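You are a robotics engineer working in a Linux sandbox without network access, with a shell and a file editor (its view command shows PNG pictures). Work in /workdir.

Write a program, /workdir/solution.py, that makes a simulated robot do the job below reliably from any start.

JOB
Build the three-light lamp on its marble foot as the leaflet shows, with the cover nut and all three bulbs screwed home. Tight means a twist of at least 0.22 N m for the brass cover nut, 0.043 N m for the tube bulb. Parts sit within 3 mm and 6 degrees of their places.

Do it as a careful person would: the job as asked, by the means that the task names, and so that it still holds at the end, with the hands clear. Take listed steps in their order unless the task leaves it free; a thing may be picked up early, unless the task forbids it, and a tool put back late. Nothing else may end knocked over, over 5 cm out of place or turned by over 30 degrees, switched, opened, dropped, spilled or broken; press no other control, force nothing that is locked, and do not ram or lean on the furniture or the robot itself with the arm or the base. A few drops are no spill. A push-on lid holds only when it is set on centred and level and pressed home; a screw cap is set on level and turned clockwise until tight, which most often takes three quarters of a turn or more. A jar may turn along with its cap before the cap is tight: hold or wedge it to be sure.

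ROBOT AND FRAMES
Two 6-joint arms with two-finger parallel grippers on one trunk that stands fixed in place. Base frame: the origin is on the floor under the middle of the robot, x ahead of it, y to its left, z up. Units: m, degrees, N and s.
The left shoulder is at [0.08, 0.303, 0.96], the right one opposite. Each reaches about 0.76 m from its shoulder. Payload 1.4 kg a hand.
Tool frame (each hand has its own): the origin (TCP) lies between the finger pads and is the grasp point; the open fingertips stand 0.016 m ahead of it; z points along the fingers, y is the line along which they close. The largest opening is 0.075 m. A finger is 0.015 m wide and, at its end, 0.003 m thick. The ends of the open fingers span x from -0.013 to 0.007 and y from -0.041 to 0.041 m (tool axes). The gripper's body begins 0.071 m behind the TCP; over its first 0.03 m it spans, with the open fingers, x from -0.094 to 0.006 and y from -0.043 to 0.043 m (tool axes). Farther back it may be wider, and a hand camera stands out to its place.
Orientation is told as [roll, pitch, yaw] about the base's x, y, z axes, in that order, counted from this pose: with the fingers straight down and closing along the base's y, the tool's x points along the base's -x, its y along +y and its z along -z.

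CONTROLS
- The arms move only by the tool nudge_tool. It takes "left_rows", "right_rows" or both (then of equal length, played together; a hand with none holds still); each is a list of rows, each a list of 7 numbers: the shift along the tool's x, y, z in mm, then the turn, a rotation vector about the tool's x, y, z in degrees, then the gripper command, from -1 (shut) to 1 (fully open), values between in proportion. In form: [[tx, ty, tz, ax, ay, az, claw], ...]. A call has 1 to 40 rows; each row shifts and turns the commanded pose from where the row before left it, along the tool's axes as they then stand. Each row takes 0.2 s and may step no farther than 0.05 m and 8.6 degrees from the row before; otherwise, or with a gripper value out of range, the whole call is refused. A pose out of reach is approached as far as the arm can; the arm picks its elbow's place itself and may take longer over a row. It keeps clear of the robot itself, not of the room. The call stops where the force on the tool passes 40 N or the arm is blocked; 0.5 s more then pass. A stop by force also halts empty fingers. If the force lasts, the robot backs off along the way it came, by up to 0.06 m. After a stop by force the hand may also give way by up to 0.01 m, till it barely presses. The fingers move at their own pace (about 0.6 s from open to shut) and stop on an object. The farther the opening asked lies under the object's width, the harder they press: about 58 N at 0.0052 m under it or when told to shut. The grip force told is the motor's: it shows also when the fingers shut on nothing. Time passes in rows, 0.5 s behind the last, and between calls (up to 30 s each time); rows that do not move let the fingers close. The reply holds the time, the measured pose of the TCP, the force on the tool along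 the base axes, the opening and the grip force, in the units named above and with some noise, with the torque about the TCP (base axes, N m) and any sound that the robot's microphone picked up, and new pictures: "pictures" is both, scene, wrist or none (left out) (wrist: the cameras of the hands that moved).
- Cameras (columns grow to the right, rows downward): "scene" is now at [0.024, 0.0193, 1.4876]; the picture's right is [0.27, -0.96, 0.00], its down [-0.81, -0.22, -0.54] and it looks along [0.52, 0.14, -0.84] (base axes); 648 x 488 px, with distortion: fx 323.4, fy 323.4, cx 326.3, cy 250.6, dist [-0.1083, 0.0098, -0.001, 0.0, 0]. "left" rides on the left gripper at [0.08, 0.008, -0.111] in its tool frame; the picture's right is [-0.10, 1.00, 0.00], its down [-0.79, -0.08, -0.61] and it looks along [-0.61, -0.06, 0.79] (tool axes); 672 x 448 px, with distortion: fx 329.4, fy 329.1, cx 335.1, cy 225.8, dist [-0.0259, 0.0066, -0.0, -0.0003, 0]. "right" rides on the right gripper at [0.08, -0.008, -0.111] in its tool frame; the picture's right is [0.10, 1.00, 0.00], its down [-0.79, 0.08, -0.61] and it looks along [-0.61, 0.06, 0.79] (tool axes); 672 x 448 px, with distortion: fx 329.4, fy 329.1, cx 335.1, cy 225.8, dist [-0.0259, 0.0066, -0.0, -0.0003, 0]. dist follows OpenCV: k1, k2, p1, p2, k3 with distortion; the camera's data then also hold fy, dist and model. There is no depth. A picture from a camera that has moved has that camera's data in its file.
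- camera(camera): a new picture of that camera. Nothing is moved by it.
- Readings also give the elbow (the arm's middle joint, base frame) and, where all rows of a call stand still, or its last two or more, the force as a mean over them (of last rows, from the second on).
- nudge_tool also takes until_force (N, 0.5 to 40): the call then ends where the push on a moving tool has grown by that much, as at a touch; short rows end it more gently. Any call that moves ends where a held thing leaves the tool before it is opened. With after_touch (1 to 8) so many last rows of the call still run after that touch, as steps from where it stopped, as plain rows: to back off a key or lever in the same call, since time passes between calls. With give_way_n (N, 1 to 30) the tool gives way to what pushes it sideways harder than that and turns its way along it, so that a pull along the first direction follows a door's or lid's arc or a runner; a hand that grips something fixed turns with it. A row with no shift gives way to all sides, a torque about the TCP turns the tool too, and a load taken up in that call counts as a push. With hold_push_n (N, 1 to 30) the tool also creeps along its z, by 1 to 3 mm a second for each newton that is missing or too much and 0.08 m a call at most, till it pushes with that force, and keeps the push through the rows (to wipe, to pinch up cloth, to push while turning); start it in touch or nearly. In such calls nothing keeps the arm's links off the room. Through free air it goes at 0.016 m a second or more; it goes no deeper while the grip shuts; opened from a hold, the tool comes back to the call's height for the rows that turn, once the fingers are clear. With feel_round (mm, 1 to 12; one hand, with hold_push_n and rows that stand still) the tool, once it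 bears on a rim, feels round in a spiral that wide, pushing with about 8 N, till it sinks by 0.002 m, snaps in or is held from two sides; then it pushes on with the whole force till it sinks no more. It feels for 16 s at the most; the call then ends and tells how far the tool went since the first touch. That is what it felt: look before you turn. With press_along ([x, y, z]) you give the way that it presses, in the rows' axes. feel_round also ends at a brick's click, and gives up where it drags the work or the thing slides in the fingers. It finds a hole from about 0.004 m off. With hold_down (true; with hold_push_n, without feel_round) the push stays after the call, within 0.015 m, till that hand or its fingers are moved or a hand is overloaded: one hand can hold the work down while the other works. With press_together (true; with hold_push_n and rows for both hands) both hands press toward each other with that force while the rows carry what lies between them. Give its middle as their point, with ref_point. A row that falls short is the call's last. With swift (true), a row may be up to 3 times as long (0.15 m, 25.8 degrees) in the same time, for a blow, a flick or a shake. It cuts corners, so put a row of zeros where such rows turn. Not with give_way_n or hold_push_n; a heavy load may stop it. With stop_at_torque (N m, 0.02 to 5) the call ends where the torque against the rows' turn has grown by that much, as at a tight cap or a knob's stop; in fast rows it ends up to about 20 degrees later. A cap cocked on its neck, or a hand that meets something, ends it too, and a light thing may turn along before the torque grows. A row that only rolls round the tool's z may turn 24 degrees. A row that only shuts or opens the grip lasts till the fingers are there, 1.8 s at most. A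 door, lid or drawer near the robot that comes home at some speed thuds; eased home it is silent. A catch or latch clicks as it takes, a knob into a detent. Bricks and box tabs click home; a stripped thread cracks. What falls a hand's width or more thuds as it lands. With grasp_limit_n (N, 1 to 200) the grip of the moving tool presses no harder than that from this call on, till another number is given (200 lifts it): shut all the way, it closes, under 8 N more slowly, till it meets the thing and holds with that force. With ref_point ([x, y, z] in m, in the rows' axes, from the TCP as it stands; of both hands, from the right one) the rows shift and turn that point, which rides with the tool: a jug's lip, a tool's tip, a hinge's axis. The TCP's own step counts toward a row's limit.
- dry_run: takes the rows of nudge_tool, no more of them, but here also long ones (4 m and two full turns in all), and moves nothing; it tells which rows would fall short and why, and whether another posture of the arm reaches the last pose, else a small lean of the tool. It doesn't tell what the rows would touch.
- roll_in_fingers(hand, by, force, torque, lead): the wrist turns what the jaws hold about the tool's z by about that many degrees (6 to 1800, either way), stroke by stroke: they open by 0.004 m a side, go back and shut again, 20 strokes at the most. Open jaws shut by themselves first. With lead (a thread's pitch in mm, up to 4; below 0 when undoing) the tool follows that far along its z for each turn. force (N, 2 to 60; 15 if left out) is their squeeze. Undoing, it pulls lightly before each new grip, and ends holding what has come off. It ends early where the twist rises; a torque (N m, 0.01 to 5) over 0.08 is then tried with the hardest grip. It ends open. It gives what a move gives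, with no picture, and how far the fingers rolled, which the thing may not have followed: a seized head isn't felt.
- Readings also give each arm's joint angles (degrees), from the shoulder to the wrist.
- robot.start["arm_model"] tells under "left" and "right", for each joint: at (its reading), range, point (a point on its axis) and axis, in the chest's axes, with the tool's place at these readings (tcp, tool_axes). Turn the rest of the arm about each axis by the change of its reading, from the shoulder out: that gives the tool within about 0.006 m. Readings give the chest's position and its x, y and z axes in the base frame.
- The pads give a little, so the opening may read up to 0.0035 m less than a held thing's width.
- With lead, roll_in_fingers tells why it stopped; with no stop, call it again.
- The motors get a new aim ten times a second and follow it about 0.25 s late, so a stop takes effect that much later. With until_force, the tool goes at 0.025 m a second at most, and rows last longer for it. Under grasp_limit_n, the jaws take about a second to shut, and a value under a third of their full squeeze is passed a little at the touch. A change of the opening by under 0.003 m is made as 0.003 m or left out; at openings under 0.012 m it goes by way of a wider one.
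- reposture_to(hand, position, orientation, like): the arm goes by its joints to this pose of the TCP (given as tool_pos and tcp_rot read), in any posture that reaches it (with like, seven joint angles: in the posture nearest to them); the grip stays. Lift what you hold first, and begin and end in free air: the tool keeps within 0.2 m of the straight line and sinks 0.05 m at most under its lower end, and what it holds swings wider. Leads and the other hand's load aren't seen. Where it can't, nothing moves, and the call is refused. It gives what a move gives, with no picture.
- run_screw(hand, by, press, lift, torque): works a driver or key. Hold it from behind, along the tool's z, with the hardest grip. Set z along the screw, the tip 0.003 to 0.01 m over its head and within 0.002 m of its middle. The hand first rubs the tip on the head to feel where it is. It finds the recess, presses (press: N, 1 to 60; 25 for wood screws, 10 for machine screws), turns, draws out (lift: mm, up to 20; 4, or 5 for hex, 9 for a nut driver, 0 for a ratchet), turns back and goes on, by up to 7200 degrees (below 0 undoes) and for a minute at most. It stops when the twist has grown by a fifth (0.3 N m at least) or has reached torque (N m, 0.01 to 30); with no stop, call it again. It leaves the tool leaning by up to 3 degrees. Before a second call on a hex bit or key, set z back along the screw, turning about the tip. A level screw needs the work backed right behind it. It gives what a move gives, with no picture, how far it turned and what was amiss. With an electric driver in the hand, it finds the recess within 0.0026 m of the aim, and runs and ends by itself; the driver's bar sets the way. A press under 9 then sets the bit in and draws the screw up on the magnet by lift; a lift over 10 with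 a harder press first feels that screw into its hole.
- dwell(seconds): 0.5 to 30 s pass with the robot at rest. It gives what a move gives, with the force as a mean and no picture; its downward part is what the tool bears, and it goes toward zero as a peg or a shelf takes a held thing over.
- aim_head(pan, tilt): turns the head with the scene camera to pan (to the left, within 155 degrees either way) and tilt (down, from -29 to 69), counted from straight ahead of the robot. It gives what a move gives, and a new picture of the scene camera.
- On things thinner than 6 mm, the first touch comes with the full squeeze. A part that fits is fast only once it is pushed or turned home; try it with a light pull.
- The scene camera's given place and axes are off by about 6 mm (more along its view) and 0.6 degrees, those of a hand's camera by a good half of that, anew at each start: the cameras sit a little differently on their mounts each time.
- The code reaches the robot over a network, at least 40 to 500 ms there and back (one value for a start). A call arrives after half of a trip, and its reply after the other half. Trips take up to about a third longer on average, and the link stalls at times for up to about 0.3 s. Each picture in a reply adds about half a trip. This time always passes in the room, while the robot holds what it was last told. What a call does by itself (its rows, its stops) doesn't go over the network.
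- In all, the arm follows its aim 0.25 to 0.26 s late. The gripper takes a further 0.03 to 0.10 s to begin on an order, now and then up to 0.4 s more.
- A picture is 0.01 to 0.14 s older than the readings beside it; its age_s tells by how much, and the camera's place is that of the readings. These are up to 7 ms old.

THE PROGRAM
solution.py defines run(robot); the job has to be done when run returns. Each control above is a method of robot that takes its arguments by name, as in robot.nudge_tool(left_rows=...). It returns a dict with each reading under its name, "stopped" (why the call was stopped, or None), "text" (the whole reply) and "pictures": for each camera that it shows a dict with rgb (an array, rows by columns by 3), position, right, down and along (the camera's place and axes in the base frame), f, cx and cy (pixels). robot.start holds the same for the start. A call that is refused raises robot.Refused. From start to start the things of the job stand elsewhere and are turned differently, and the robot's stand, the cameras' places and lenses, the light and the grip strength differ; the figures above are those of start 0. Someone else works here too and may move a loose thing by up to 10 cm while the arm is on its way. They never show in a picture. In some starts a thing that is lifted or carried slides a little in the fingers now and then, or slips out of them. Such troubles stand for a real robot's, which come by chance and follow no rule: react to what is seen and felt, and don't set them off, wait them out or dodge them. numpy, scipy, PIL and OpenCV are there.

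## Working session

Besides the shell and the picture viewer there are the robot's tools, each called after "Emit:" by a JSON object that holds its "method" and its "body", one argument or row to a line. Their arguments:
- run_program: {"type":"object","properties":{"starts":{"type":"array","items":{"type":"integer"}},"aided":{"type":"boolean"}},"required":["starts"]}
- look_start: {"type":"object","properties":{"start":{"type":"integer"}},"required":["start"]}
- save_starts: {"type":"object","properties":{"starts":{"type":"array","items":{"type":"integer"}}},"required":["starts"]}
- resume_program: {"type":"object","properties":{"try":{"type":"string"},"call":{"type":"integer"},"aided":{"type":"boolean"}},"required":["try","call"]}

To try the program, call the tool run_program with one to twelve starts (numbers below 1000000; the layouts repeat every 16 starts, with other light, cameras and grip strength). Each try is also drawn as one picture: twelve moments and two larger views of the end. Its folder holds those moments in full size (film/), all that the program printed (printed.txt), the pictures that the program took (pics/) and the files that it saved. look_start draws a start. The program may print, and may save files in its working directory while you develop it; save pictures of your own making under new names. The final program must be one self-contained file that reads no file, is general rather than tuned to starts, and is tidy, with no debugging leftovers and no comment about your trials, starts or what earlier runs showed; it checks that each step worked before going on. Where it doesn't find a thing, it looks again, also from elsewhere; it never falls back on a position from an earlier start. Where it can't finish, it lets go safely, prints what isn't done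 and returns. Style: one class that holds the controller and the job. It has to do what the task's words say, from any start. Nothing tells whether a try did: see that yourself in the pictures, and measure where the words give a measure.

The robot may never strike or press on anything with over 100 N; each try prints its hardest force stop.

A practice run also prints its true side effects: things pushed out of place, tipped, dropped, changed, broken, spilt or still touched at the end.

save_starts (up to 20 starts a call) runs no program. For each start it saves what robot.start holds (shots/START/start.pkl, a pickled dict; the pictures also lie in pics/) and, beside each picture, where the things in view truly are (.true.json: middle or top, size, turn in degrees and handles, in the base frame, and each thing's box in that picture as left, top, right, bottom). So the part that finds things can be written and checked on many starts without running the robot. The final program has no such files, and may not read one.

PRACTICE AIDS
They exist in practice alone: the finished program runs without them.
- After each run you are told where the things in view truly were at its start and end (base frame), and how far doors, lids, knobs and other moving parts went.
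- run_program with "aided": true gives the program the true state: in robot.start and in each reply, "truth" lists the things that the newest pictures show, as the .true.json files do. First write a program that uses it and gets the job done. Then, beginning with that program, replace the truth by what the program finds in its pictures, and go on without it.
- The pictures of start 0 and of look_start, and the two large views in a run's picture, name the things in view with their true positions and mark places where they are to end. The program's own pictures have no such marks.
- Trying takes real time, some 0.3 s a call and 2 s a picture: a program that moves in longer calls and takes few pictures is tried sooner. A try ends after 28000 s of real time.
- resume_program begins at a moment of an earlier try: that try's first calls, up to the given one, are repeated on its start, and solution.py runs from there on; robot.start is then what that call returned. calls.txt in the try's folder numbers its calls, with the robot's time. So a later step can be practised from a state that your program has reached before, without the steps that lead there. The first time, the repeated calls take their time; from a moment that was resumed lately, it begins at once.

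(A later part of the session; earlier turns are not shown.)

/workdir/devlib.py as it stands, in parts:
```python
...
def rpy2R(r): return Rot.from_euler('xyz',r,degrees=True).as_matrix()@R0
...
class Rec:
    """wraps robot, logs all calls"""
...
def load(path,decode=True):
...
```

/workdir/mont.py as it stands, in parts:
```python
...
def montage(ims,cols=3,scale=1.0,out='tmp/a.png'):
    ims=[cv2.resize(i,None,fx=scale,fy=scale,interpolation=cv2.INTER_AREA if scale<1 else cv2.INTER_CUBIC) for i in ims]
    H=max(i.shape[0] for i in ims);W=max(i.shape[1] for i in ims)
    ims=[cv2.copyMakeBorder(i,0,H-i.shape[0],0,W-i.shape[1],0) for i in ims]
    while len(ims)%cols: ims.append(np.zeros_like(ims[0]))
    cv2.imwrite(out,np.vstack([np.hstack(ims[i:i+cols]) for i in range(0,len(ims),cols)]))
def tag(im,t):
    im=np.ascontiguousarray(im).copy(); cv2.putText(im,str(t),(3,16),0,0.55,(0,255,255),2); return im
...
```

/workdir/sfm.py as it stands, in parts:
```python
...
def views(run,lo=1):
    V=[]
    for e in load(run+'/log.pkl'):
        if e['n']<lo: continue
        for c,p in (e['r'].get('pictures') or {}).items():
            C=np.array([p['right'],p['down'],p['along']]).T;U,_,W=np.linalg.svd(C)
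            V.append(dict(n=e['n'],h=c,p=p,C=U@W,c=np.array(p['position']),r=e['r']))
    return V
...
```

```bash
cd /workdir; sed 's/  */ /g; s/want.*err/err/' runs/007_start0/dev.txt | cut -c1-170 | tail -28; python3 mont.py runs/007_start0 2 20 4 0.7
```

```text
8 right t 17.8 err mm [-1.2 -0.1 0.3] rot [ 0.3 -0. -0. ] F [-2.2, 0.2, -0.8] None
9 right t 18.6 err mm [-0.8 0.3 0.9] rot [ 0.4 -0. -0. ] F [0.0, -0.5, -0.5] None
12 right t 21.1 err mm [0.3 0.2 0.9] rot [ 0.2 -0.1 -0.3] F [1.5, 1.3, 1.0] None
15 right t 23.7 err mm [ 2. -0.2 -0.3] rot [ 0.2 0.1 -0.2] F [-0.3, 0.6, 0.5] None
18 right t 28.4 err mm [ 0.5 0.5 -0.3] rot [ 0. -0. -0.2] F [1.0, 0.9, 0.2] None
21 right t 31.5 err mm [ 1. -0.1 -0.6] rot [-0.3 0. -0.5] F [0.0, 0.3, -0.4] None
22 left t 34.6 err mm [-0.9 -1.1 0.4] rot [ 0.2 -0.3 -0.5] F [-2.5, -0.5, -0.8] None
23 left t 36.5 err mm [ 1.9 -0.2 2.8] rot [-0.1 -0.3 0.1] F [0.6, 0.5, 0.2] None
24 left t 38.1 raw [0 0 5 0 0 0] moved [0.3 0.3 4.9] [0. 0. 0.] pos [0.3925 0.4201 0.7779] F [0.3, -0.9, 0.5] w 0.0 44.2 None
25 left t 39.8 raw [0 0 5 0 0 0] moved [0.3 0. 4.9] [0. 0. 0.] pos [0.3931 0.4201 0.773 ] F [0.1, -0.3, -0.1] w 0.0 44.6 None
26 left t 41.4 raw [0 0 5 0 0 0] moved [0.6 0.1 6.3] [ 0.1 0.2 -0. ] pos [0.3936 0.4202 0.7667] F [-0.9, 0.2, -0.5] w 0.0 44.4 None
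27 left t 43.1 raw [0 0 5 0 0 0] moved [-0.4 -0.3 4.1] [-0. -0.1 0. ] pos [0.3947 0.4199 0.7627] F [0.1, -0.8, 0.2] w 0.0 44.3 None
28 left t 44.8 raw [0 0 5 0 0 0] moved [0.3 0. 4.8] [0. 0. 0.] pos [0.3953 0.4199 0.7579] F [-0.8, -0.9, 0.1] w 0.0 44.6 None
29 left t 46.4 raw [0 0 5 0 0 0] moved [-0.1 -0.1 0.9] [-0.1 0. -0. ] pos [0.3956 0.4198 0.757 ] F [-1.5, 0.8, 3.0] w 0.0 44.7 None
30 left t 48.2 raw [0 0 5 0 0 0] moved [-0. 0.1 0.5] [ 0.1 0.4 -0. ] pos [0.3957 0.4199 0.7565] F [-1.6, -0.6, 7.3] w 0.0 44.7 None
31 left t 49.8 raw [0 0 5 0 0 0] moved [0.3 0. 0.4] [-0.1 -0. -0. ] pos [0.3955 0.4199 0.7561] F [-1.3, -0.6, 10.1] w 0.0 44.9 None
32 left t 51.5 raw [0 0 5 0 0 0] moved [-0.1 0.1 0.5] [ 0.1 0.6 -0. ] pos [0.3957 0.42 0.7556] F [-3.2, -1.1, 12.9] w 0.0 44.2 None
33 left t 53.1 raw [ 0 0 -45 0 0 0] moved [ 2.4 -0.6 -23.3] [-0.2 -0.5 0. ] pos [0.3896 0.4195 0.7782] F [2.1, 0.8, -0.8] w 0.0 44.4 None
34 left t 55.0 err mm [-0.9 -0.9 -2. ] rot [0. 0.3 0. ] F [-1.1, -1.1, -1.1] None
35 left t 57.3 err mm [-0.2 0.6 0.9] rot [-0.1 0.1 0.1] F [-3.3, 0.6, -0.7] None
36 left t 58.9 err mm [ 0.8 -0.6 3. ] rot [-0.2 -0.2 -0.1] F [-0.1, -0.3, 0.5] None
37 left t 60.9 raw [0 0 0 0 0 0] moved [ 0.7 -1.3 1. ] [ 0.4 -0.1 -0.2] pos [0.4593 0.2142 0.8018] F [0.3, 0.9, 2.1] w 0.0075 57.9 None
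38 left t 61.8 err mm [-13. 1. -24.5] rot [0.1 3.4 0.1] F [-0.2, 0.1, -9.0] None
40 left t 64.7 err mm [-16.2 1.9 -26.7] rot [0.5 4.6 0.1] F [-0.3, 0.7, -10.0] None
41 left t 66.5 err mm [-13.9 4.8 -24.4] rot [1.5 4.3 0.2] F [0.6, -0.1, -9.4] None
42 left t 68.0 err mm [-5.2 0.8 15.3] rot [-1.2 1.4 0.2] F [0.8, 4.0, 8.3] None
43 left t 69.9 raw [0 0 0 0 0 0] moved [ 1.8 3.3 13.7] [-1.5 0. 0.7] pos [0.4189 0.1503 0.8017] F [-0.7, 0.2, 0.5] w 0.075 0.1 None
44 left t 71.6 err mm [-1. -0.9 -3.7] rot [ 0.1 0.5 -0.1] F [0.3, 0.9, -1.0] None
```

View /workdir/tmp/a.png

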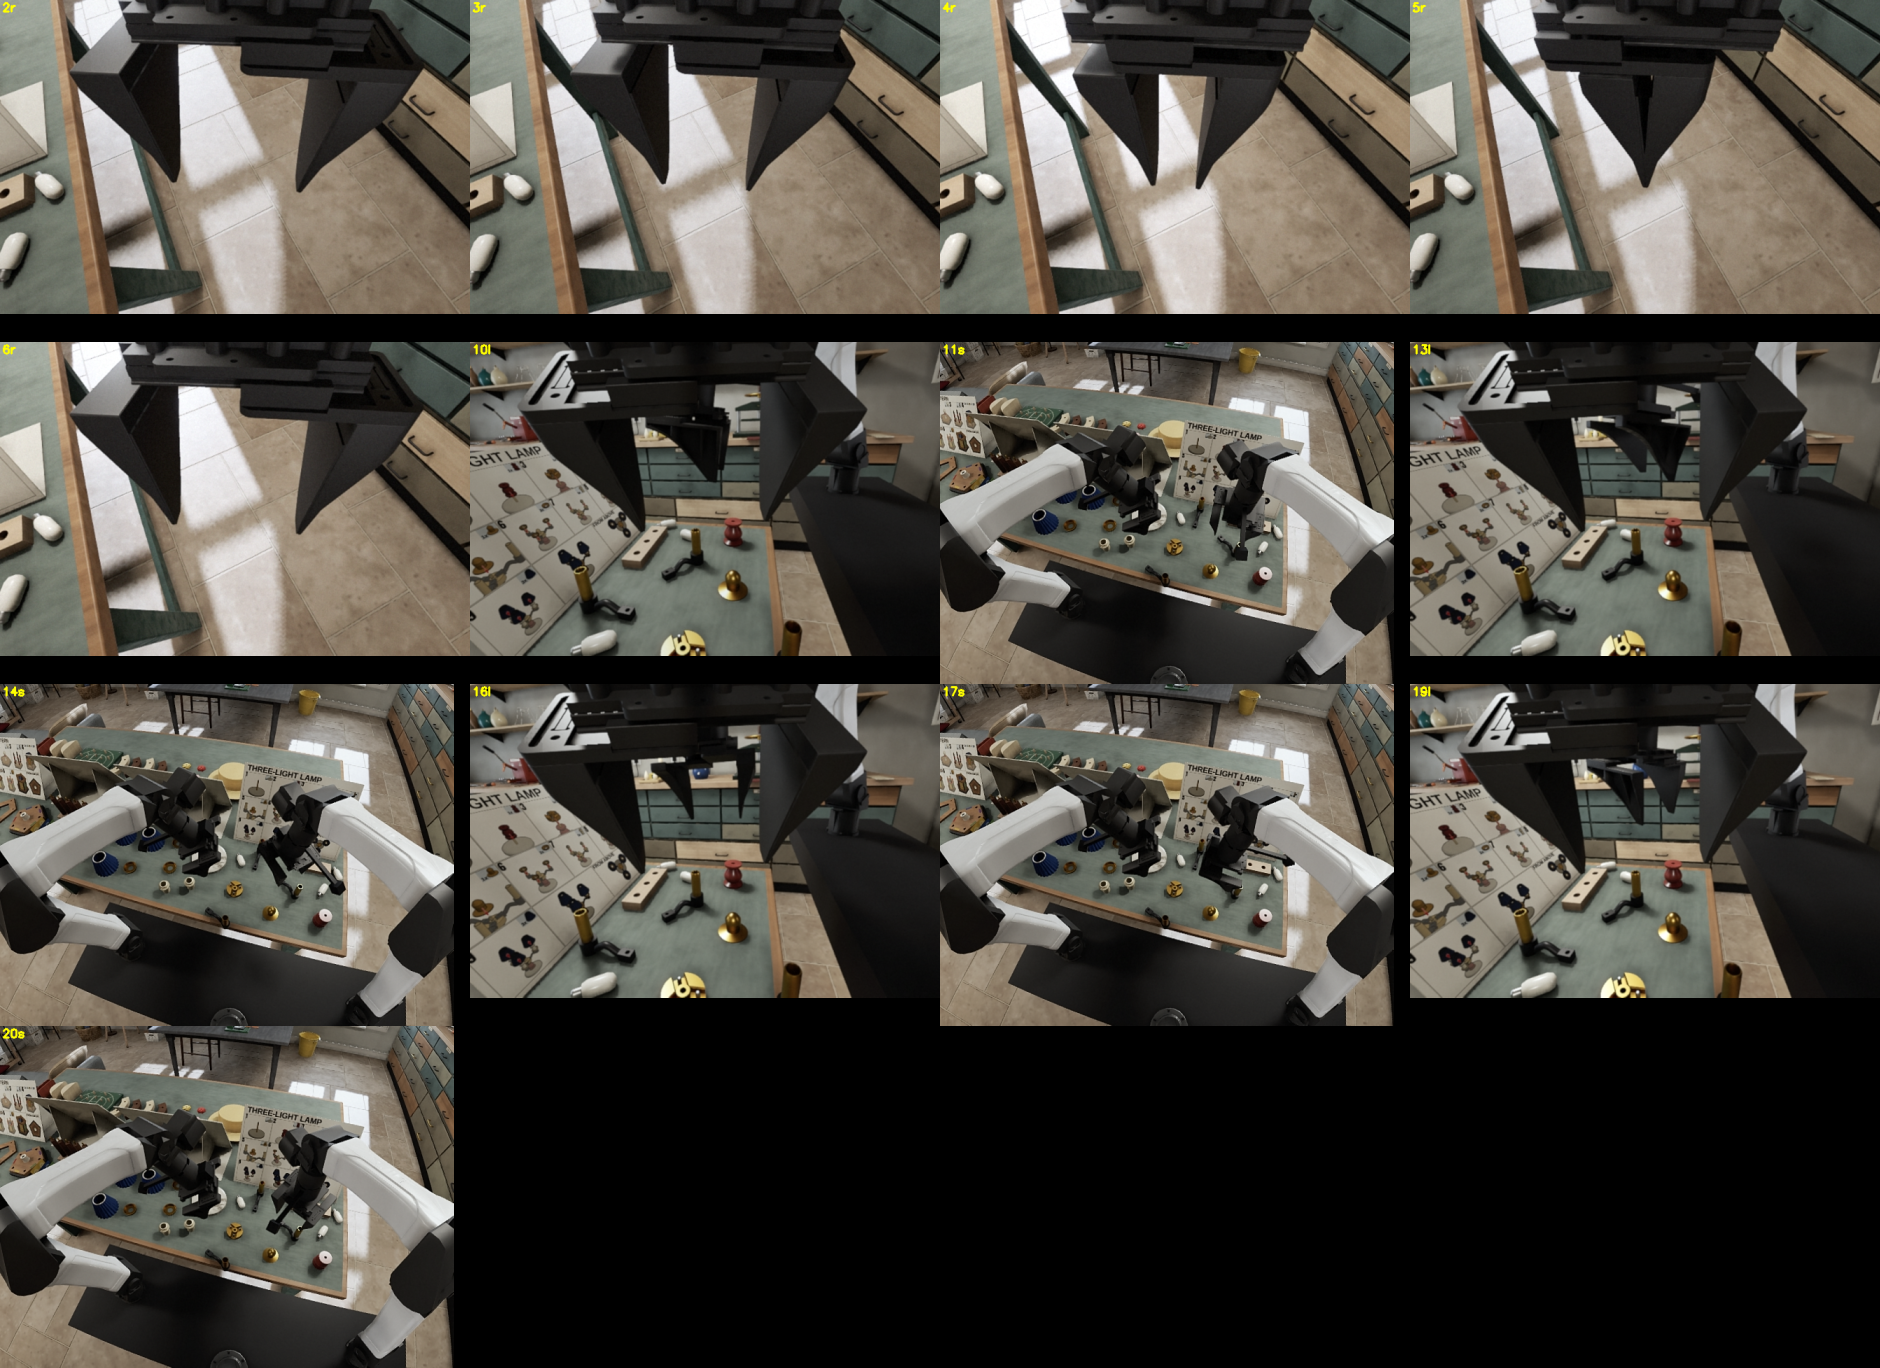

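```bash
cd /workdir
mkdir -p src; cat > src/a_head.py <<'EOF'
"""Builds the three-light lamp on its marble foot with two soft arms and their cameras.

Lengths are in metres and angles in radians, unless a table or a name says mm or degrees.
Poses are 4 x 4 matrices in the base frame.
"""
from types import SimpleNamespace as Record

import cv2
import numpy as np
from scipy import ndimage, sparse
from scipy.spatial.transform import Rotation

MM, DEG = 1e-3, np.pi / 180
HANDS = ("left", "right")
SIDE = {"left": 1.0, "right": -1.0}
OTHER = {"left": "right", "right": "left"}
UP = np.array([0.0, 0.0, 1.0])


# ---------------------------------------------------------------- poses

def pose(at=(0, 0, 0), turn=(0, 0, 0)):
    """Pose(s) from a position and a rotation vector."""
    at, turn = np.broadcast_arrays(np.asarray(at, float), np.asarray(turn, float))
    T = np.zeros(at.shape[:-1] + (4, 4))
    T[..., :3, :3] = Rotation.from_rotvec(turn.reshape(-1, 3).copy()).as_matrix().reshape(at.shape + (3,))
    T[..., :3, 3], T[..., 3, 3] = at, 1
    return T


def upright(x, y, z, yaw=0.0):
    return pose((x, y, z), (0, 0, yaw))


def inv(T):
    return np.linalg.inv(T)


def carry(T, points):
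    """The points of a frame as seen from outside it."""
    return points @ np.swapaxes(T[..., :3, :3], -1, -2) + (T[..., None, :3, 3] if T.ndim > 2 else T[:3, 3])


def shifted(T, by):
    T = T.copy()
    T[..., :3, 3] += by
    return T


def turned(T, turn, about):
    """T after a turn, given in the base's axes, about a point."""
    return pose(about, turn) @ pose(-np.asarray(about)) @ T


def turn_between(A, B):
    """Rotation vector, in the base's axes, that takes A to B."""
    return Rotation.from_matrix(B[:3, :3] @ A[:3, :3].T).as_rotvec()


def yaw_of(T):
    return np.arctan2(T[1, 0], T[0, 0])


def lean_of(T):
    return np.arccos(np.clip(T[2, 2], -1, 1))


def wrap(angle, period=2 * np.pi):
    return (angle + period / 2) % period - period / 2


def norm(v):
    return np.linalg.norm(v, axis=-1)


def unit(v):
    return v / np.maximum(norm(v), 1e-12)[..., None]


def skew(v):
    return np.cross(np.eye(3), v[..., None, :])


FINGERS_DOWN = pose(turn=(0, np.pi, 0))


def tool_pose(at, heading, tilt):
    """Tool pose(s) that close level and point `tilt` from straight down towards `heading`."""
    return (pose(at, np.multiply.outer(heading, UP)) @ pose(turn=np.multiply.outer(tilt, (0, -1, 0)))
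            @ FINGERS_DOWN)


# ---------------------------------------------------------------- the arms

JOINT_RANGE = np.array([[-148, 173], [-88, 118], [18, 175], [-88, 88], [2, 178], [-118, 118]]) * DEG
JOINT_SAG = np.array([0, 0.05, 0.03, 0.35, 0.6, 0.6]) * DEG      # per N m
JOINT_PLAY = np.array([0.12, 0.06, 0.05, 0.08, 0.08, 0.1]) * DEG
MOUNT_DOUBT = np.r_[np.array([1.5, 0.6, 0.6, 3, 2, 2]) * DEG, [3 * MM] * 3, [0.35 * DEG] * 3, 0.3]
CHEST = np.array([0, 0, 0.96])


def shoulder(hand):
    return CHEST + (0.06, 0.3 * SIDE[hand], 0)


def forward(hand, q):
    """Tool pose, joint points and joint axes at the joint angles q."""
    s = SIDE[hand]
    points = shoulder(hand) + np.array([[0, 0, 0], [0.02, 0, 0], [0.02, 0, 0.264], [-0.04, 0, 0.509],
                                        [-0.04, 0, 0.583], [-0.04, 0, 0.583]])
    axes = np.array([[0, 0, -s], [0, 1, 0], [0, 1, 0], [0, 1, 0], [-s, 0, 0], [0, 1, 0]], float)
    steps = pose(points, axes * q[:, None]) @ pose(-points)
    T = np.eye(4)
    for j in range(6):
        points[j], axes[j] = carry(T, points[j]), T[:3, :3] @ axes[j]
        T = T @ steps[j]
    return T @ pose(shoulder(hand) + (0.004, -0.1663 * s, 0.583), (s * np.pi / 2, 0, 0)), points, axes


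def inverse(hand, T):
    """Joint angles (elbow up) for tool pose(s), and how far they keep from the joints' ends."""
    s, x, z = SIDE[hand], T[..., :3, 0], T[..., :3, 2]
    wrist = T[..., :3, 3] - 0.1663 * z - 0.044 * x - shoulder(hand)
    out = unit(wrist * (1, 1, 0))
    pitch = np.arctan2((z * out).sum(-1), z[..., 2])
    pitch = np.where(pitch < -np.pi / 2, pitch + 2 * np.pi, pitch)
    r = norm(wrist[..., :2]) - 0.02 - 0.074 * np.sin(pitch)
    h = wrist[..., 2] - 0.074 * np.cos(pitch)
    upper, fore = 0.264, np.hypot(0.06, 0.245)
    cos = (r * r + h * h - upper ** 2 - fore ** 2) / (2 * upper * fore)
    bend = np.arccos(np.clip(cos, -1, 1))
    q2 = np.arctan2(r, h) - np.arctan2(fore * np.sin(bend), upper + fore * np.cos(bend))
    q3 = bend + np.arctan2(0.06, 0.245)
    x0 = out * np.cos(pitch)[..., None] - UP * np.sin(pitch)[..., None]
    q = np.stack([-s * np.arctan2(out[..., 1], out[..., 0]), q2, q3, pitch - q2 - q3,
                  np.arccos(np.clip(-s * (z * np.cross(UP, out)).sum(-1), -1, 1)),
                  -s * np.arctan2((np.cross(x0, x) * z).sum(-1), (x0 * x).sum(-1))], -1)
    room = np.minimum(q - JOINT_RANGE[:, 0], JOINT_RANGE[:, 1] - q).min(-1)
    return q, room - np.maximum(np.abs(cos) - 1, 0)


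def joint_sag(hand, q):
    """How far each joint gives under the arm's own weight."""
    T, P, A = forward(hand, q)
    centres = np.array([P[0], (P[1] + P[2]) / 2, (P[2] + P[3]) / 2, (P[3] + P[4]) / 2,
                        P[4] + 0.02 * T[:3, 2], P[4] + 0.08 * T[:3, 2] + 0.01 * T[:3, 0]])
    weights = np.array([0, 12.2, 8.3, 4.5, 3.4, 7.4])
    return JOINT_SAG * [np.cross(weights[j:] @ (centres[j:] - P[j]), -UP) @ A[j] for j in range(6)]


def joint_error(hand, q, errors):
    """True minus read joint angles. errors: six joint offsets, the camera's seat (six), extra sag."""
    return errors[:6] + (1 + errors[12]) * joint_sag(hand, q)


def corrected(hand, q, errors, play=0.0):
    """The move that takes the hand from where it is read to where it truly is."""
    return forward(hand, q + joint_error(hand, q, errors) + play)[0] @ inv(forward(hand, q)[0])


# ---------------------------------------------------------------- cameras

def camera_pose(picture):
    u, _, vt = np.linalg.svd(np.array([picture["right"], picture["down"], picture["along"]], float).T)
    T = pose(picture["position"])
    T[:3, :3] = u @ vt
    return T


def seated(camera, tool, seat):
    """A camera's pose after the error of its seat, which is given in the tool's axes."""
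    axes = tool[:3, :3]
    return shifted(turned(camera, axes @ seat[3:6], camera[:3, 3]), axes @ seat[:3])


def project(view, points):
    """Pixels and depths of points."""
    local = (points - view.T[:3, 3]) @ view.T[:3, :3]
    xy = local[..., :2] / np.maximum(local[..., 2:], 1e-3)
    x, y, r2 = xy[..., 0], xy[..., 1], np.minimum((xy ** 2).sum(-1), 4.0)
    k1, k2, p1, p2, k3 = view.dist
    gain = 1 + r2 * (k1 + r2 * (k2 + r2 * k3))
    bent = np.stack([x * gain + 2 * p1 * x * y + p2 * (r2 + 2 * x * x),
                     y * gain + 2 * p2 * x * y + p1 * (r2 + 2 * y * y)], -1)
    return bent * view.K.diagonal()[:2] + view.K[:2, 2], local[..., 2]


def unproject(view, pixels):
    """Ideal image coordinates (x / z, y / z) of pixels."""
    return cv2.undistortPointsIter(np.float64(pixels).reshape(-1, 1, 2), view.K, view.dist, None, None,
                                   (3, 20, 1e-8)).reshape(-1, 2)


def pixel_rates(T, focal, points):
    """How the pixels of points change as the points move: 2 x 3 for each."""
    axes = np.swapaxes(T[..., :3, :3], -1, -2)
    local = (axes @ (points - T[..., :3, 3])[..., None])[..., 0]
    depth = np.maximum(local[:, 2:], 0.02)
    return (axes[..., :2, :] - (local[:, :2] / depth)[..., None] * axes[..., 2:, :]) * (focal / depth)[..., None]


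def feature_tracks(views):
    """Features that several views share: view index, point index and ideal image coordinates."""
    sift = cv2.SIFT_create(1500, contrastThreshold=0.015, enable_precise_upscale=True)
    spots, marks = [], []
    for view in views:
        grey = (255 * (cv2.cvtColor(view.rgb, cv2.COLOR_RGB2GRAY) / 255) ** 0.7).astype(np.uint8)
        keys, mark = sift.detectAndCompute(grey, cv2.erode(view.open, np.ones((25, 25), np.uint8)))
        spots.append(unproject(view, [key.pt for key in keys]))
        marks.append(np.sqrt(mark / mark.sum(1, keepdims=True)))
    first = np.cumsum([0] + [len(s) for s in spots])
    links = []
    for a in range(len(views)):
        for b in range(a):
            alike = marks[a] @ marks[b].T
            best = np.argpartition(-alike, 1, axis=1)[:, :2]
            gap = 1 - np.take_along_axis(alike, best, 1)
            i = np.flatnonzero((gap[:, 0] < 0.6 * gap[:, 1]) & (alike.argmax(0)[best[:, 0]] == np.arange(len(best))))
            if len(i) >= 16:
                fits = cv2.findEssentialMat(spots[a][i], spots[b][best[i, 0]], np.eye(3),
                                            cv2.USAC_ACCURATE, 0.999, 0.0025)[1]
                if fits is not None and fits.sum() >= 14:
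                    i = i[fits.ravel() > 0]
                    links.append(np.c_[first[a] + i, first[b] + best[i, 0]])
    links = np.vstack(links)
    graph = sparse.coo_matrix((np.ones(len(links)), links.T), shape=(first[-1],) * 2)
    track = sparse.csgraph.connected_components(graph, directed=False)[1]
    owner = np.repeat(np.arange(len(views)), np.diff(first))
    count = np.bincount(track)
    good = ((count >= 3) & (np.bincount(np.unique(np.c_[track, owner], axis=0)[:, 0]) == count))[track]
    return owner[good], np.unique(track[good], return_inverse=True)[1], np.vstack(spots)[good]


def bundle_adjust(views):
    """Finds each arm's errors from what its camera saw, and sets the views' poses.

    Returns the errors by hand, their doubt, and the points in the room that were found on the way."""
    owner, point, seen = feature_tracks(views)
    count, size = point.max() + 1, len(MOUNT_DOUBT)
    doubt = np.concatenate([MOUNT_DOUBT] * 2 + [JOINT_PLAY if v.hand else [6 * MM] * 3 + [0.6 * DEG] * 3
                                                for v in views])
    values = np.zeros(len(doubt))

    def cameras():
        rates = np.zeros((len(views), 6, len(values)))
        for i, view in enumerate(views):
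            own = slice(2 * size + 6 * i, 2 * size + 6 * i + 6)
            if not view.hand:
                view.T, rates[i, :, own] = seated(view.given, np.eye(4), values[own]), np.eye(6)
                continue
            k = HANDS.index(view.hand) * size
            errors = values[k:k + size]
            move = corrected(view.hand, view.q, errors, values[own])
            view.tool = move @ view.read
            view.T = seated(move @ view.given, view.tool, errors[6:12])
            _, P, A = forward(view.hand, view.q + errors[:6])
            joints = np.c_[np.cross(A, view.T[:3, 3] - P), A].T
            rates[i, :, own] = rates[i, :, k:k + 6] = joints
            rates[i, :, k + 6:k + 12] = np.kron(np.eye(2), view.tool[:3, :3])
            rates[i, :, k + 12] = joints @ joint_sag(view.hand, view.q)
        return np.array([v.T for v in views])[owner], rates.reshape(-1, len(values))

    def summed(index, terms, length):
        total = np.zeros((length,) + terms.shape[1:])
        np.add.at(total, index, terms)
        return total

    T, _ = cameras()
    rays = unit((T[:, :3, :3] @ np.c_[seen, np.ones(len(seen))][..., None])[..., 0])
    guess = np.zeros((count, 3))
    guess[point] = T[:, :3, 3] + 0.5 * rays
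    across = np.eye(3) - rays[:, :, None] * rays[:, None, :]
    X = np.linalg.solve(summed(point, across, count) + 1e-4 * np.eye(3),
                        summed(point, across @ T[:, :3, 3:], count) + 1e-4 * guess[..., None])[..., 0]
    behind = point[((X[point] - T[:, :3, 3]) * rays).sum(1) < 0.08]
    X[behind] = guess[behind]
    rows, columns = np.broadcast_arrays(6 * owner[:, None, None] + np.arange(6)[:, None],
                                        3 * point[:, None, None] + np.arange(3))
    for step in range(24):
        T, rates = cameras()
        arm = X[point] - T[:, :3, 3]
        local = (arm[:, None] @ T[:, :3, :3])[:, 0]
        miss = 330 * (local[:, :2] / np.maximum(local[:, 2:], 0.02) - seen)
        root = np.sqrt((local[:, 2] > 0.03) / (1 + (norm(miss) / max(0.6, 40 * 0.7 ** step)) ** 2)) / 0.4
        by_point = pixel_rates(T, 330, X[point]) * root[:, None, None]
        by_view = np.concatenate([-by_point, by_point @ skew(arm)], 2)
        Jp, Jv, r = by_point.transpose(0, 2, 1), by_view.transpose(0, 2, 1), (miss * root[:, None])[..., None]
        spread = np.linalg.inv(summed(point, Jp @ by_point, count) + 3 * np.eye(3))
        V = sparse.bsr_matrix((spread, np.arange(count), np.arange(count + 1))).tocsr()
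        W = sparse.csr_matrix(((Jv @ by_point).ravel(), (rows.ravel(), columns.ravel())),
                              shape=(6 * len(views), 3 * count))
        S = (sparse.block_diag(list(summed(owner, Jv @ by_view, len(views)))) - W @ V @ W.T).toarray()
        pull = summed(point, Jp @ r, count).ravel()
        slope = summed(owner, Jv @ r, len(views)).ravel() - W @ (V @ pull)
        H = rates.T @ S @ rates + np.diag(doubt ** -2.0)
        change = -np.linalg.solve(H, rates.T @ slope + values / doubt ** 2)
        values += change
        X -= (V @ (pull + W.T @ (rates @ change))).reshape(-1, 3)
    cameras()
    sure = (np.bincount(point, norm(miss) > 1) == 0) & (np.trace(spread, axis1=1, axis2=2) < (4 * MM) ** 2)
    left = np.sqrt(np.linalg.inv(H).diagonal())
    return ({hand: values[k * size:(k + 1) * size] for k, hand in enumerate(HANDS)},
            {hand: left[k * size:(k + 1) * size] for k, hand in enumerate(HANDS)}, X[sure])
EOF
cat > t_ba.py <<'EOF'
import sys,pickle,time
exec(open('src/a_head.py').read())
from devlib import load,rpy2R
np.set_printoptions(precision=2,suppress=True,linewidth=170)
def mk(r,c):
    p=r['pictures'][c];v=Record(hand=c if c!='scene' else None,rgb=p['rgb'],given=camera_pose(p),K=np.array([[p['f'],0,p['cx']],[0,p['fy'],p['cy']],[0,0,1.]]),dist=np.array(p['dist'],float))
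    v.T=v.given; v.open=np.ones(p['rgb'].shape[:2],np.uint8)
    if v.hand:
        v.q=np.radians(np.array(r[c+'_joint angles'])[[0,1,3,4,5,6]]);v.read=pose(r[c+'_tool_pos']);v.read[:3,:3]=rpy2R(r[c+'_tcp_rot']);v.width=r[c+'_gripper_width']
        P=np.array([[245,170],[255,175],[245,335],[330,335],[330,365],[412,385],[415,185],[430,180],[575,340],[545,447],[140,447],[60,345]])
        if c=='left': P=P*[-1,1]+[671,0]
        cv2.fillPoly(v.open,[P.astype(np.int32)],0)
    return v
if __name__=='__main__':
  for run in sys.argv[1:]:
    V=[mk(e['r'],c) for e in load(run+'/log.pkl')[1:] for c in e['r']['pictures']]
    for sub in (V,V[0:1]+V[1::4],V[0:1]+V[3::4]):
        t=time.time();E,D,X=bundle_adjust(sub);sc=np.r_[[1/DEG]*6,[1000]*3,[1/DEG]*3,1]
        print(len(sub),len(X),round(time.time()-t,1),'scene',(sub[0].T[:3,3]-sub[0].given[:3,3])*1000)
        for h in HANDS: print(' ',h,E[h]*sc,'\n      ',D[h]*sc)
        z=X[(X[:,0]<.6)&(X[:,0]>.3)&(abs(X[:,1])<.3)&(abs(X[:,2]-.74)<.008),2];print('  table',len(z),np.median(z)*1000)
        if sub is V: pickle.dump((E,X),open(run+'/cal.pkl','wb'))
EOF
python3 t_ba.py runs/006_start0 runs/006_start3
```

```text
93 991 89.6 scene [-0.94 -1.31  2.62]
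  left [ 0.39  0.15  0.07  1.45  1.59  0.72 -1.2  -0.61  0.46  0.14 -0.01 -0.03  0.06] 
       [0.04 0.05 0.06 0.07 0.04 0.33 0.19 0.72 0.25 0.04 0.03 0.33 0.08]
  right [-0.69  0.22  0.45  1.23 -2.03 -0.05 -2.93 -0.38  0.29 -0.45 -0.01  0.06  0.12] 
       [0.04 0.05 0.08 0.08 0.03 0.33 0.13 0.71 0.25 0.02 0.02 0.33 0.11]
  table 77 741.4219445912945
24 384 6.8 scene [-1.78 -1.81  3.78]
  left [ 0.4  -0.05 -0.11  1.68  1.57  0.72 -1.53 -0.47  0.69  0.15 -0.03 -0.01  0.16] 
       [0.12 0.13 0.15 0.16 0.09 0.34 0.52 0.83 0.72 0.08 0.08 0.33 0.18]
  right [-0.69 -0.    0.28  1.43 -2.05 -0.01 -3.45 -0.55  0.21 -0.46  0.01  0.02  0.2 ] 
       [0.11 0.15 0.2  0.2  0.08 0.34 0.33 0.73 0.65 0.06 0.05 0.33 0.2 ]
  table 27 741.92217509864
24 408 7.6 scene [ 0.1 -1.   4.9]
  left [ 0.4   0.15 -0.07  1.54  1.55  0.7  -1.41 -0.58 -0.39  0.08  0.03 -0.07  0.11] 
       [0.1  0.15 0.2  0.19 0.09 0.34 0.46 0.78 0.85 0.07 0.07 0.33 0.17]
  right [-0.71  0.27  0.18  1.5  -2.02 -0.04 -2.83 -0.01  0.33 -0.41  0.01  0.02 -0.07] 
       [0.1  0.11 0.25 0.27 0.07 0.34 0.34 0.77 0.81 0.06 0.05 0.33 0.2 ]
  table 32 742.1527983570201
93 913 75.8 scene [-0.52 -4.69  1.77]
  left [-2.19  0.27 -0.01  5.16 -0.2  -1.03 -0.45 -0.01 -1.8  -0.12 -0.05 -0.09 -0.01] 
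       [0.04 0.05 0.07 0.07 0.04 0.33 0.2  0.73 0.28 0.04 0.03 0.33 0.08]
  right [ 1.61 -0.37  0.66 -0.99 -1.59 -2.29  2.46 -4.63 -4.52  0.29 -0.11  0.07  0.04] 
       [0.04 0.05 0.08 0.08 0.03 0.33 0.14 0.74 0.25 0.02 0.02 0.33 0.11]
  table 52 741.3111289146573
24 279 5.3 scene [-1.46 -3.59  1.78]
  left [-2.12 -0.05 -0.02  5.29 -0.21 -0.96 -1.36  1.07 -1.58 -0.13 -0.06 -0.02  0.22] 
       [0.12 0.14 0.18 0.18 0.09 0.34 0.58 0.87 0.78 0.09 0.08 0.33 0.18]
  right [ 1.58 -0.56  0.21 -0.38 -1.66 -2.29  2.32 -4.36 -4.18  0.26 -0.14  0.05  0.24] 
       [0.12 0.17 0.2  0.2  0.08 0.34 0.35 0.76 0.62 0.05 0.05 0.33 0.21]
  table 15 741.908032923802
24 296 5.7 scene [-1.84 -5.17  0.97]
  left [-2.16  0.08 -0.23  5.31 -0.29 -0.89 -0.85 -0.18 -1.58 -0.17  0.03  0.    0.2 ] 
       [0.11 0.16 0.24 0.22 0.09 0.34 0.55 0.8  0.96 0.08 0.08 0.33 0.17]
  right [ 1.53 -0.39 -0.02 -0.34 -1.59 -2.32  2.61 -4.08 -3.64  0.29 -0.13  0.06  0.18] 
       [0.1  0.12 0.27 0.28 0.08 0.34 0.36 0.8  0.86 0.06 0.05 0.33 0.2 ]
  table 18 744.1111027519748
```

```bash
cd /workdir; cat > zoom.py <<'EOF'
import sys,cv2,numpy as np
from devlib import load
from mont import montage,tag
def crop(L,n,c,x,y,w,s,gam=.65):
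    e=[e for e in L if e['n']==n][0];P=e['r']['pictures'];p=P[[k for k in P if k[0]==c][0]];im=p['rgb'][:,:,::-1]
    if c!='s': im=im[::-1,::-1]
    im=cv2.copyMakeBorder(im,w,w,w,w,0)[y+w-w//2:y+w+w//2,x+w-w//2:x+w+w//2]
    im=cv2.resize(im,(s,s),interpolation=cv2.INTER_CUBIC)
    return tag((255*(im/255.)**gam).astype(np.uint8),f'{n}{c}')
if __name__=='__main__':
    L=load(sys.argv[1]+'/log.pkl');ims=[]
    for a in sys.argv[4:]:
        n,c,x,y,w=a.split(',');ims.append(crop(L,int(n),c,int(x),int(y),int(w),int(sys.argv[3])))
    montage(ims,int(sys.argv[2]))
EOF
python3 zoom.py runs/005_start0 4 400 12,r,230,380,230 10,r,285,305,150 13,r,300,390,220 12,r,330,230,330 42,l,345,340,220 41,l,340,355,200 48,l,325,375,180 51,l,325,245,150 17,r,340,350,220 16,r,400,320,260 24,r,270,270,190 8,r,300,380,160
```

```text
(no output)
```

View /workdir/tmp/a.png

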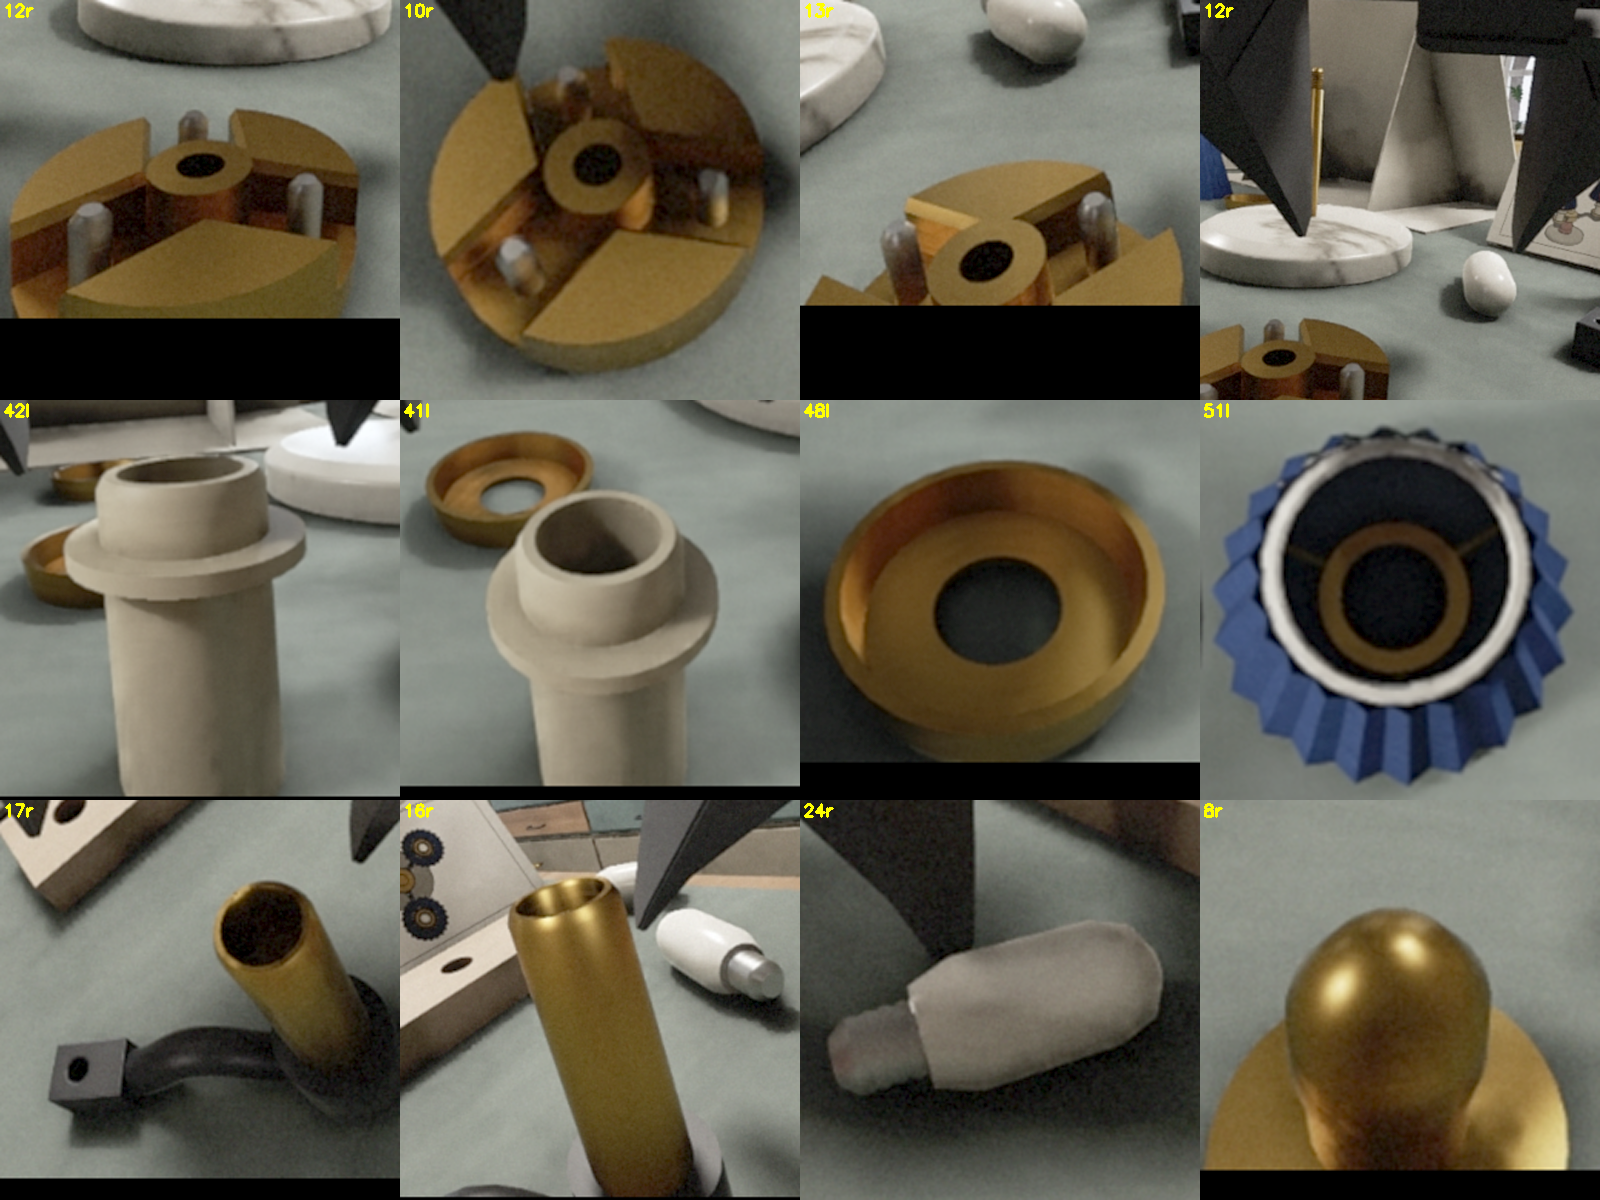

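```bash
cd /workdir; python3 - <<'EOF'
s=open('src/a_head.py').read()
old=s[s.index('def forward(hand, q):'):s.index('def inverse(hand, T):')]
new='''def forward(hand, q):
    """Tool pose(s), joint points and joint axes at the joint angles q."""
    s = SIDE[hand]
    points = shoulder(hand) + np.array([[0, 0, 0], [0.02, 0, 0], [0.02, 0, 0.264], [-0.04, 0, 0.509],
                                        [-0.04, 0, 0.583], [-0.04, 0, 0.583]])
    axes = np.array([[0, 0, -s], [0, 1, 0], [0, 1, 0], [0, 1, 0], [-s, 0, 0], [0, 1, 0]], float)
    links = pose(points, axes * q[..., None]) @ pose(-points)
    for j in range(1, 6):
        links[..., j, :, :] = links[..., j - 1, :, :] @ links[..., j, :, :]
    tool = links[..., 5, :, :] @ pose(shoulder(hand) + (0.004, -0.1663 * s, 0.583), (s * np.pi / 2, 0, 0))
    return tool, carry(links, points[:, None])[..., 0, :], (links[..., :3, :3] @ axes[..., None])[..., 0]


'''
s=s.replace(old,new)
s=s.replace('''def inverse(hand, T):
    """Joint angles (elbow up) for tool pose(s), and how far they keep from the joints' ends."""''','''def inverse(hand, T, offsets=0.0):
    """Joint angles (elbow up) for tool pose(s), and how far they keep from the joints' ends."""''')
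s=s.replace("room = np.minimum(q - JOINT_RANGE[:, 0], JOINT_RANGE[:, 1] - q).min(-1)","room = np.minimum(q - offsets - JOINT_RANGE[:, 0], JOINT_RANGE[:, 1] - q + offsets).min(-1)")
open('src/a_head.py','w').write(s)
EOF
cat > src/c_ctl.py <<'EOF'


class LampBuilder:
    """The controller and the job."""

    def __init__(self, robot):
        self.robot, self.reply = robot, robot.start
        self.errors = {hand: np.zeros(len(MOUNT_DOUBT)) for hand in HANDS}
        self.aim = {hand: self.read_pose(hand) for hand in HANDS}
        self.claw = {hand: 1.0 for hand in HANDS}

    # ------------------------------------------------------------ readings and moves

    def read_pose(self, hand):
        T = pose(self.reply[f"{hand}_tool_pos"])
        T[:3, :3] = Rotation.from_euler("xyz", self.reply[f"{hand}_tcp_rot"], degrees=True).as_matrix()
        return T @ FINGERS_DOWN

    def joints(self, hand):
        return np.delete(self.reply[f"{hand}_joint angles"], 2) * DEG

    def width(self, hand):
        return self.reply[f"{hand}_gripper_width"]

    def force(self, hand):
        return np.array(self.reply.get(f"{hand}_mean force", self.reply[f"{hand}_force"]))

    def tool(self, hand):
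        """Where the tool truly is."""
        return corrected(hand, self.joints(hand), self.errors[hand]) @ self.read_pose(hand)

    def goal(self, hand):
        """Where the tool is truly being pulled to."""
        return corrected(hand, inverse(hand, self.aim[hand])[0], self.errors[hand]) @ self.aim[hand]

    def in_motor_terms(self, hand, T):
        q = inverse(hand, T)[0]
        return inv(corrected(hand, q - joint_error(hand, q, self.errors[hand]), self.errors[hand])) @ T

    def play(self, hand, poses, **options):
        """Takes the tool through poses, one a row. Tells whether it was let through all of them."""
        rows = []
        for T in poses:
            target = self.in_motor_terms(hand, T)
            step = inv(self.aim[hand]) @ target
            row = np.r_[step[:3, 3] / MM, turn_between(np.eye(4), step) / DEG]
            count = int(max(norm(row[:3]) / 45, norm(row[3:]) / 8)) + 1
            for k in range(count):
                shift = pose(turn=row[3:] * DEG * k / count)[:3, :3].T @ row[:3]
                rows.append(np.r_[shift / count, row[3:] / count, self.claw[hand]].tolist())
            self.aim[hand] = target
        pictures = options.pop("pictures", "none")
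        for first in range(0, len(rows), 40):
            self.reply = self.robot.nudge_tool(**{f"{hand}_rows": rows[first:first + 40]}, **options,
                                               pictures=pictures if first + 40 >= len(rows) else "none")
            if self.reply["stopped"] or any("out of reach" in key for key in self.reply):
                self.aim[hand] = self.read_pose(hand)
                return False
        return True

    def line(self, start, end, step):
        """Poses along a straight move that starts and ends gently."""
        shift, turn = end[:3, 3] - start[:3, 3], turn_between(start, end)
        count = int(np.ceil(1.3 * max(norm(shift) / step, norm(turn) / (6 * DEG), 0.1)))
        share = np.arange(1, count + 1) / count
        share -= 0.3 * np.sin(2 * np.pi * share) / (2 * np.pi)
        return [shifted(turned(start, s * turn, start[:3, 3]), s * shift) for s in share]

    def glide(self, hand, *stations, step=0.03, rest=0, **options):
        """Straight moves from station to station."""
        poses = [self.goal(hand)]
        for T in stations:
            poses += self.line(poses[-1], T, step)
        return self.play(hand, poses[1:] + poses[-1:] * rest, **options)

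    def grip(self, hand, opening, newtons=200, **options):
        self.claw[hand] = float(np.clip(opening / 0.0375 - 1, -1, 1))
        self.play(hand, [self.goal(hand)] * 4, grasp_limit_n=newtons, **options)
        return self.width(hand)
EOF
cat > solution.py <<'EOF'
import sys, pickle
sys.path.insert(0,'/workdir')
exec(open('/workdir/src/a_head.py').read()+open('/workdir/src/c_ctl.py').read())
from devlib import Rec
def run(robot):
    robot=Rec(robot); b=LampBuilder(robot); b.errors=pickle.load(open('/workdir/runs/006_start0/cal.pkl','rb'))[0]
    tp=lambda x,y,z,h,t: tool_pose(np.array([x,y,z]),h*DEG,t*DEG)
    def g(h,*T,**k):
        if not b.glide(h,*T,**k): print(robot._n,b.reply['stopped'],[(k,v) for k,v in b.reply.items() if 'reach' in k])
    def show(h,name,x,y,z,hd,tl,N=20,heads=(0,55)):
        o=OTHER[h];s=SIDE[h]
        g(h,tp(x,y,.92,hd,tl));g(h,tp(x,y,z+.04,hd,tl),pictures='wrist');g(h,tp(x,y,z,hd,tl),step=.01,pictures='wrist')
        w=b.grip(h,0,N,pictures='wrist');print(robot._n,name,'width',w,b.reply[h+'_grasp_force'],end=' ')
        g(h,tp(x,y,.93,hd,tl),step=.02,rest=4,pictures='wrist');print('F',b.force(h),b.width(h))
        for k in heads:
            g(h,tp(.36,.01*s,.97,-s*k,tl),rest=1);robot.camera(camera=o)
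        g(h,tp(x,y,.93,hd,tl));g(h,tp(x,y,z+.001,hd,tl),step=.015);b.grip(h,.075);g(h,tp(x,y,.93,hd,tl))
    g('left',tp(.3,.3,1.0,-40,40),tp(.36,.085,.985,-90,62))
    show('right','column',.319,-.221,.797,10,15)
    show('right','nut',.304,-.052,.772,30,20)
    show('right','arm',.411+.035*np.cos(-129*DEG),-.098+.035*np.sin(-129*DEG),.812,60,25,30,(-25,20,60))
    show('right','hub',.356,.088,.757,35,20)
    g('right',tp(.3,-.2,1.0,30,30));g('left',tp(.3,.3,1.0,-20,25));g('right',tp(.36,-.085,.985,90,62))
    show('left','sleeve',.291,.326,.787,0,20)
    show('left','cup',.338,.5,.757,0,15)
    show('left','shade',.32,.6,.81,40,20,10)
EOF
```

```text
(no output)
```

Emit:
{"method": "run_program", "body": {
  "starts": [0],
  "aided": true
}}

```text
start 0: the program ran to its end; ended at 233 s after 97 calls; force stops 0; side effects: none; picture: runs/008_start0/film.png
truly, at the start (base frame, m): marble lamp foot middle [0.459, 0.216, 0.799], turned 2.0 degrees; turned red column middle [0.319, -0.221, 0.769], turned 145.0 degrees; brass arm hub middle [0.356, 0.088, 0.751], turned 32.0 degrees; black lamp arm middle [0.411, -0.098, 0.78], turned -129.0 degrees; brass drip cup middle [0.338, 0.5, 0.745], turned -7.0 degrees; cream candle sleeve middle [0.291, 0.326, 0.765], turned -117.0 degrees; indigo candle shade middle [0.32, 0.6, 0.775], turned -90.0 degrees; black lamp arm middle [0.506, 0.033, 0.78], turned -4.0 degrees; brass drip cup middle [0.379, 0.349, 0.745], turned 33.0 degrees; cream candle sleeve middle [0.317, 0.73, 0.765], turned -89.0 degrees; indigo candle shade middle [0.472, 0.597, 0.775], turned -110.0 degrees; black lamp arm middle [0.239, 0.117, 0.78], turned -114.0 degrees; brass drip cup middle [0.497, 0.362, 0.745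], turned -64.0 degrees; cream candle sleeve middle [0.328, 0.245, 0.765], turned 114.0 degrees; indigo candle shade middle [0.476, 0.466, 0.775], turned -92.0 degrees; brass cover nut middle [0.304, -0.052, 0.761], turned 99.0 degrees
truly, at the end (base frame, m): marble lamp foot middle [0.459, 0.216, 0.799], turned 2.0 degrees; turned red column middle [0.318, -0.224, 0.769], turned 137.0 degrees; brass arm hub middle [0.356, 0.088, 0.751], turned 32.0 degrees; black lamp arm middle [0.417, -0.107, 0.78], turned -128.0 degrees; brass drip cup middle [0.336, 0.498, 0.745], turned -2.0 degrees; cream candle sleeve middle [0.293, 0.323, 0.765], turned -118.0 degrees; indigo candle shade middle [0.322, 0.592, 0.775], turned -90.0 degrees; black lamp arm middle [0.506, 0.033, 0.78], turned -4.0 degrees; brass drip cup middle [0.379, 0.349, 0.745], turned 33.0 degrees; cream candle sleeve middle [0.317, 0.73, 0.765], turned -89.0 degrees; indigo candle shade middle [0.472, 0.597, 0.775], turned -110.0 degrees; black lamp arm middle [0.239, 0.117, 0.78], turned -114.0 degrees; brass drip cup middle [0.497, 0.362, 0.745], turned -64.0 degrees; cream candle sleeve middle [0.328, 0.245, 0.765], turned 114.0 degrees; indigo candle shade middle [0.476, 0.466, 0.775], turned -92.0 degrees; brass cover nut middle [0.302, -0.062, 0.761], turned 96.0 degrees
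5 column width 0.0362 17.0 F [ 0.13 -0.04 -0.86] 0.0362
18 nut width 0.0 44.3 F [ 0.08 -0.49 -0.58] 0.0
31 arm width 0.0182 27.9 F [ 0.14  0.18 -0.64] 0.0182
43 None [('right hand out of reach, approached as far as the arm can', 'row 8 (row 8: the arm would meet the other arm; short by 0.019 m and 2.0 degrees)')]
44 None [('right hand out of reach, approached as far as the arm can', 'row 1 (row 1: the arm would meet the other arm; short by 0.015 m and 1.0 degrees)')]
45 None [('right hand out of reach, approached as far as the arm can', 'row 1 (row 1: the arm would meet the other arm; short by 0.005 m and 0.0 degrees)')]
46 hub width 0.0 12.1 47 None [('right hand out of reach, approached as far as the arm can', 'row 1 (row 1: the arm would meet the other arm; short by 0.01 m and 1.0 degrees)')]
F [-1.1  0.8 -0.2] 0.0
52 None [('right hand out of reach, approached as far as the arm can', 'row 4 (row 4: the arm would meet the other arm; short by 0.011 m and 2.0 degrees)')]
53 None [('right hand out of reach, approached as far as the arm can', 'row 1 (row 1: the arm would meet the other arm; short by 0.008 m and 0.0 degrees)')]
55 None [('right hand out of reach, approached as far as the arm can', 'row 1 (row 1: the arm would meet the other arm; short by 0.014 m and 1.0 degrees)')]
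62 sleeve width 0.0343 16.2 F [ 0.49 -0.12 -0.48] 0.0343
75 cup width 0.0462 17.0 F [ 0.03  0.04 -0.73] 0.0462
88 shade width 0.0597 12.6 F [ 0.35  0.13 -0.77] 0.0597
```

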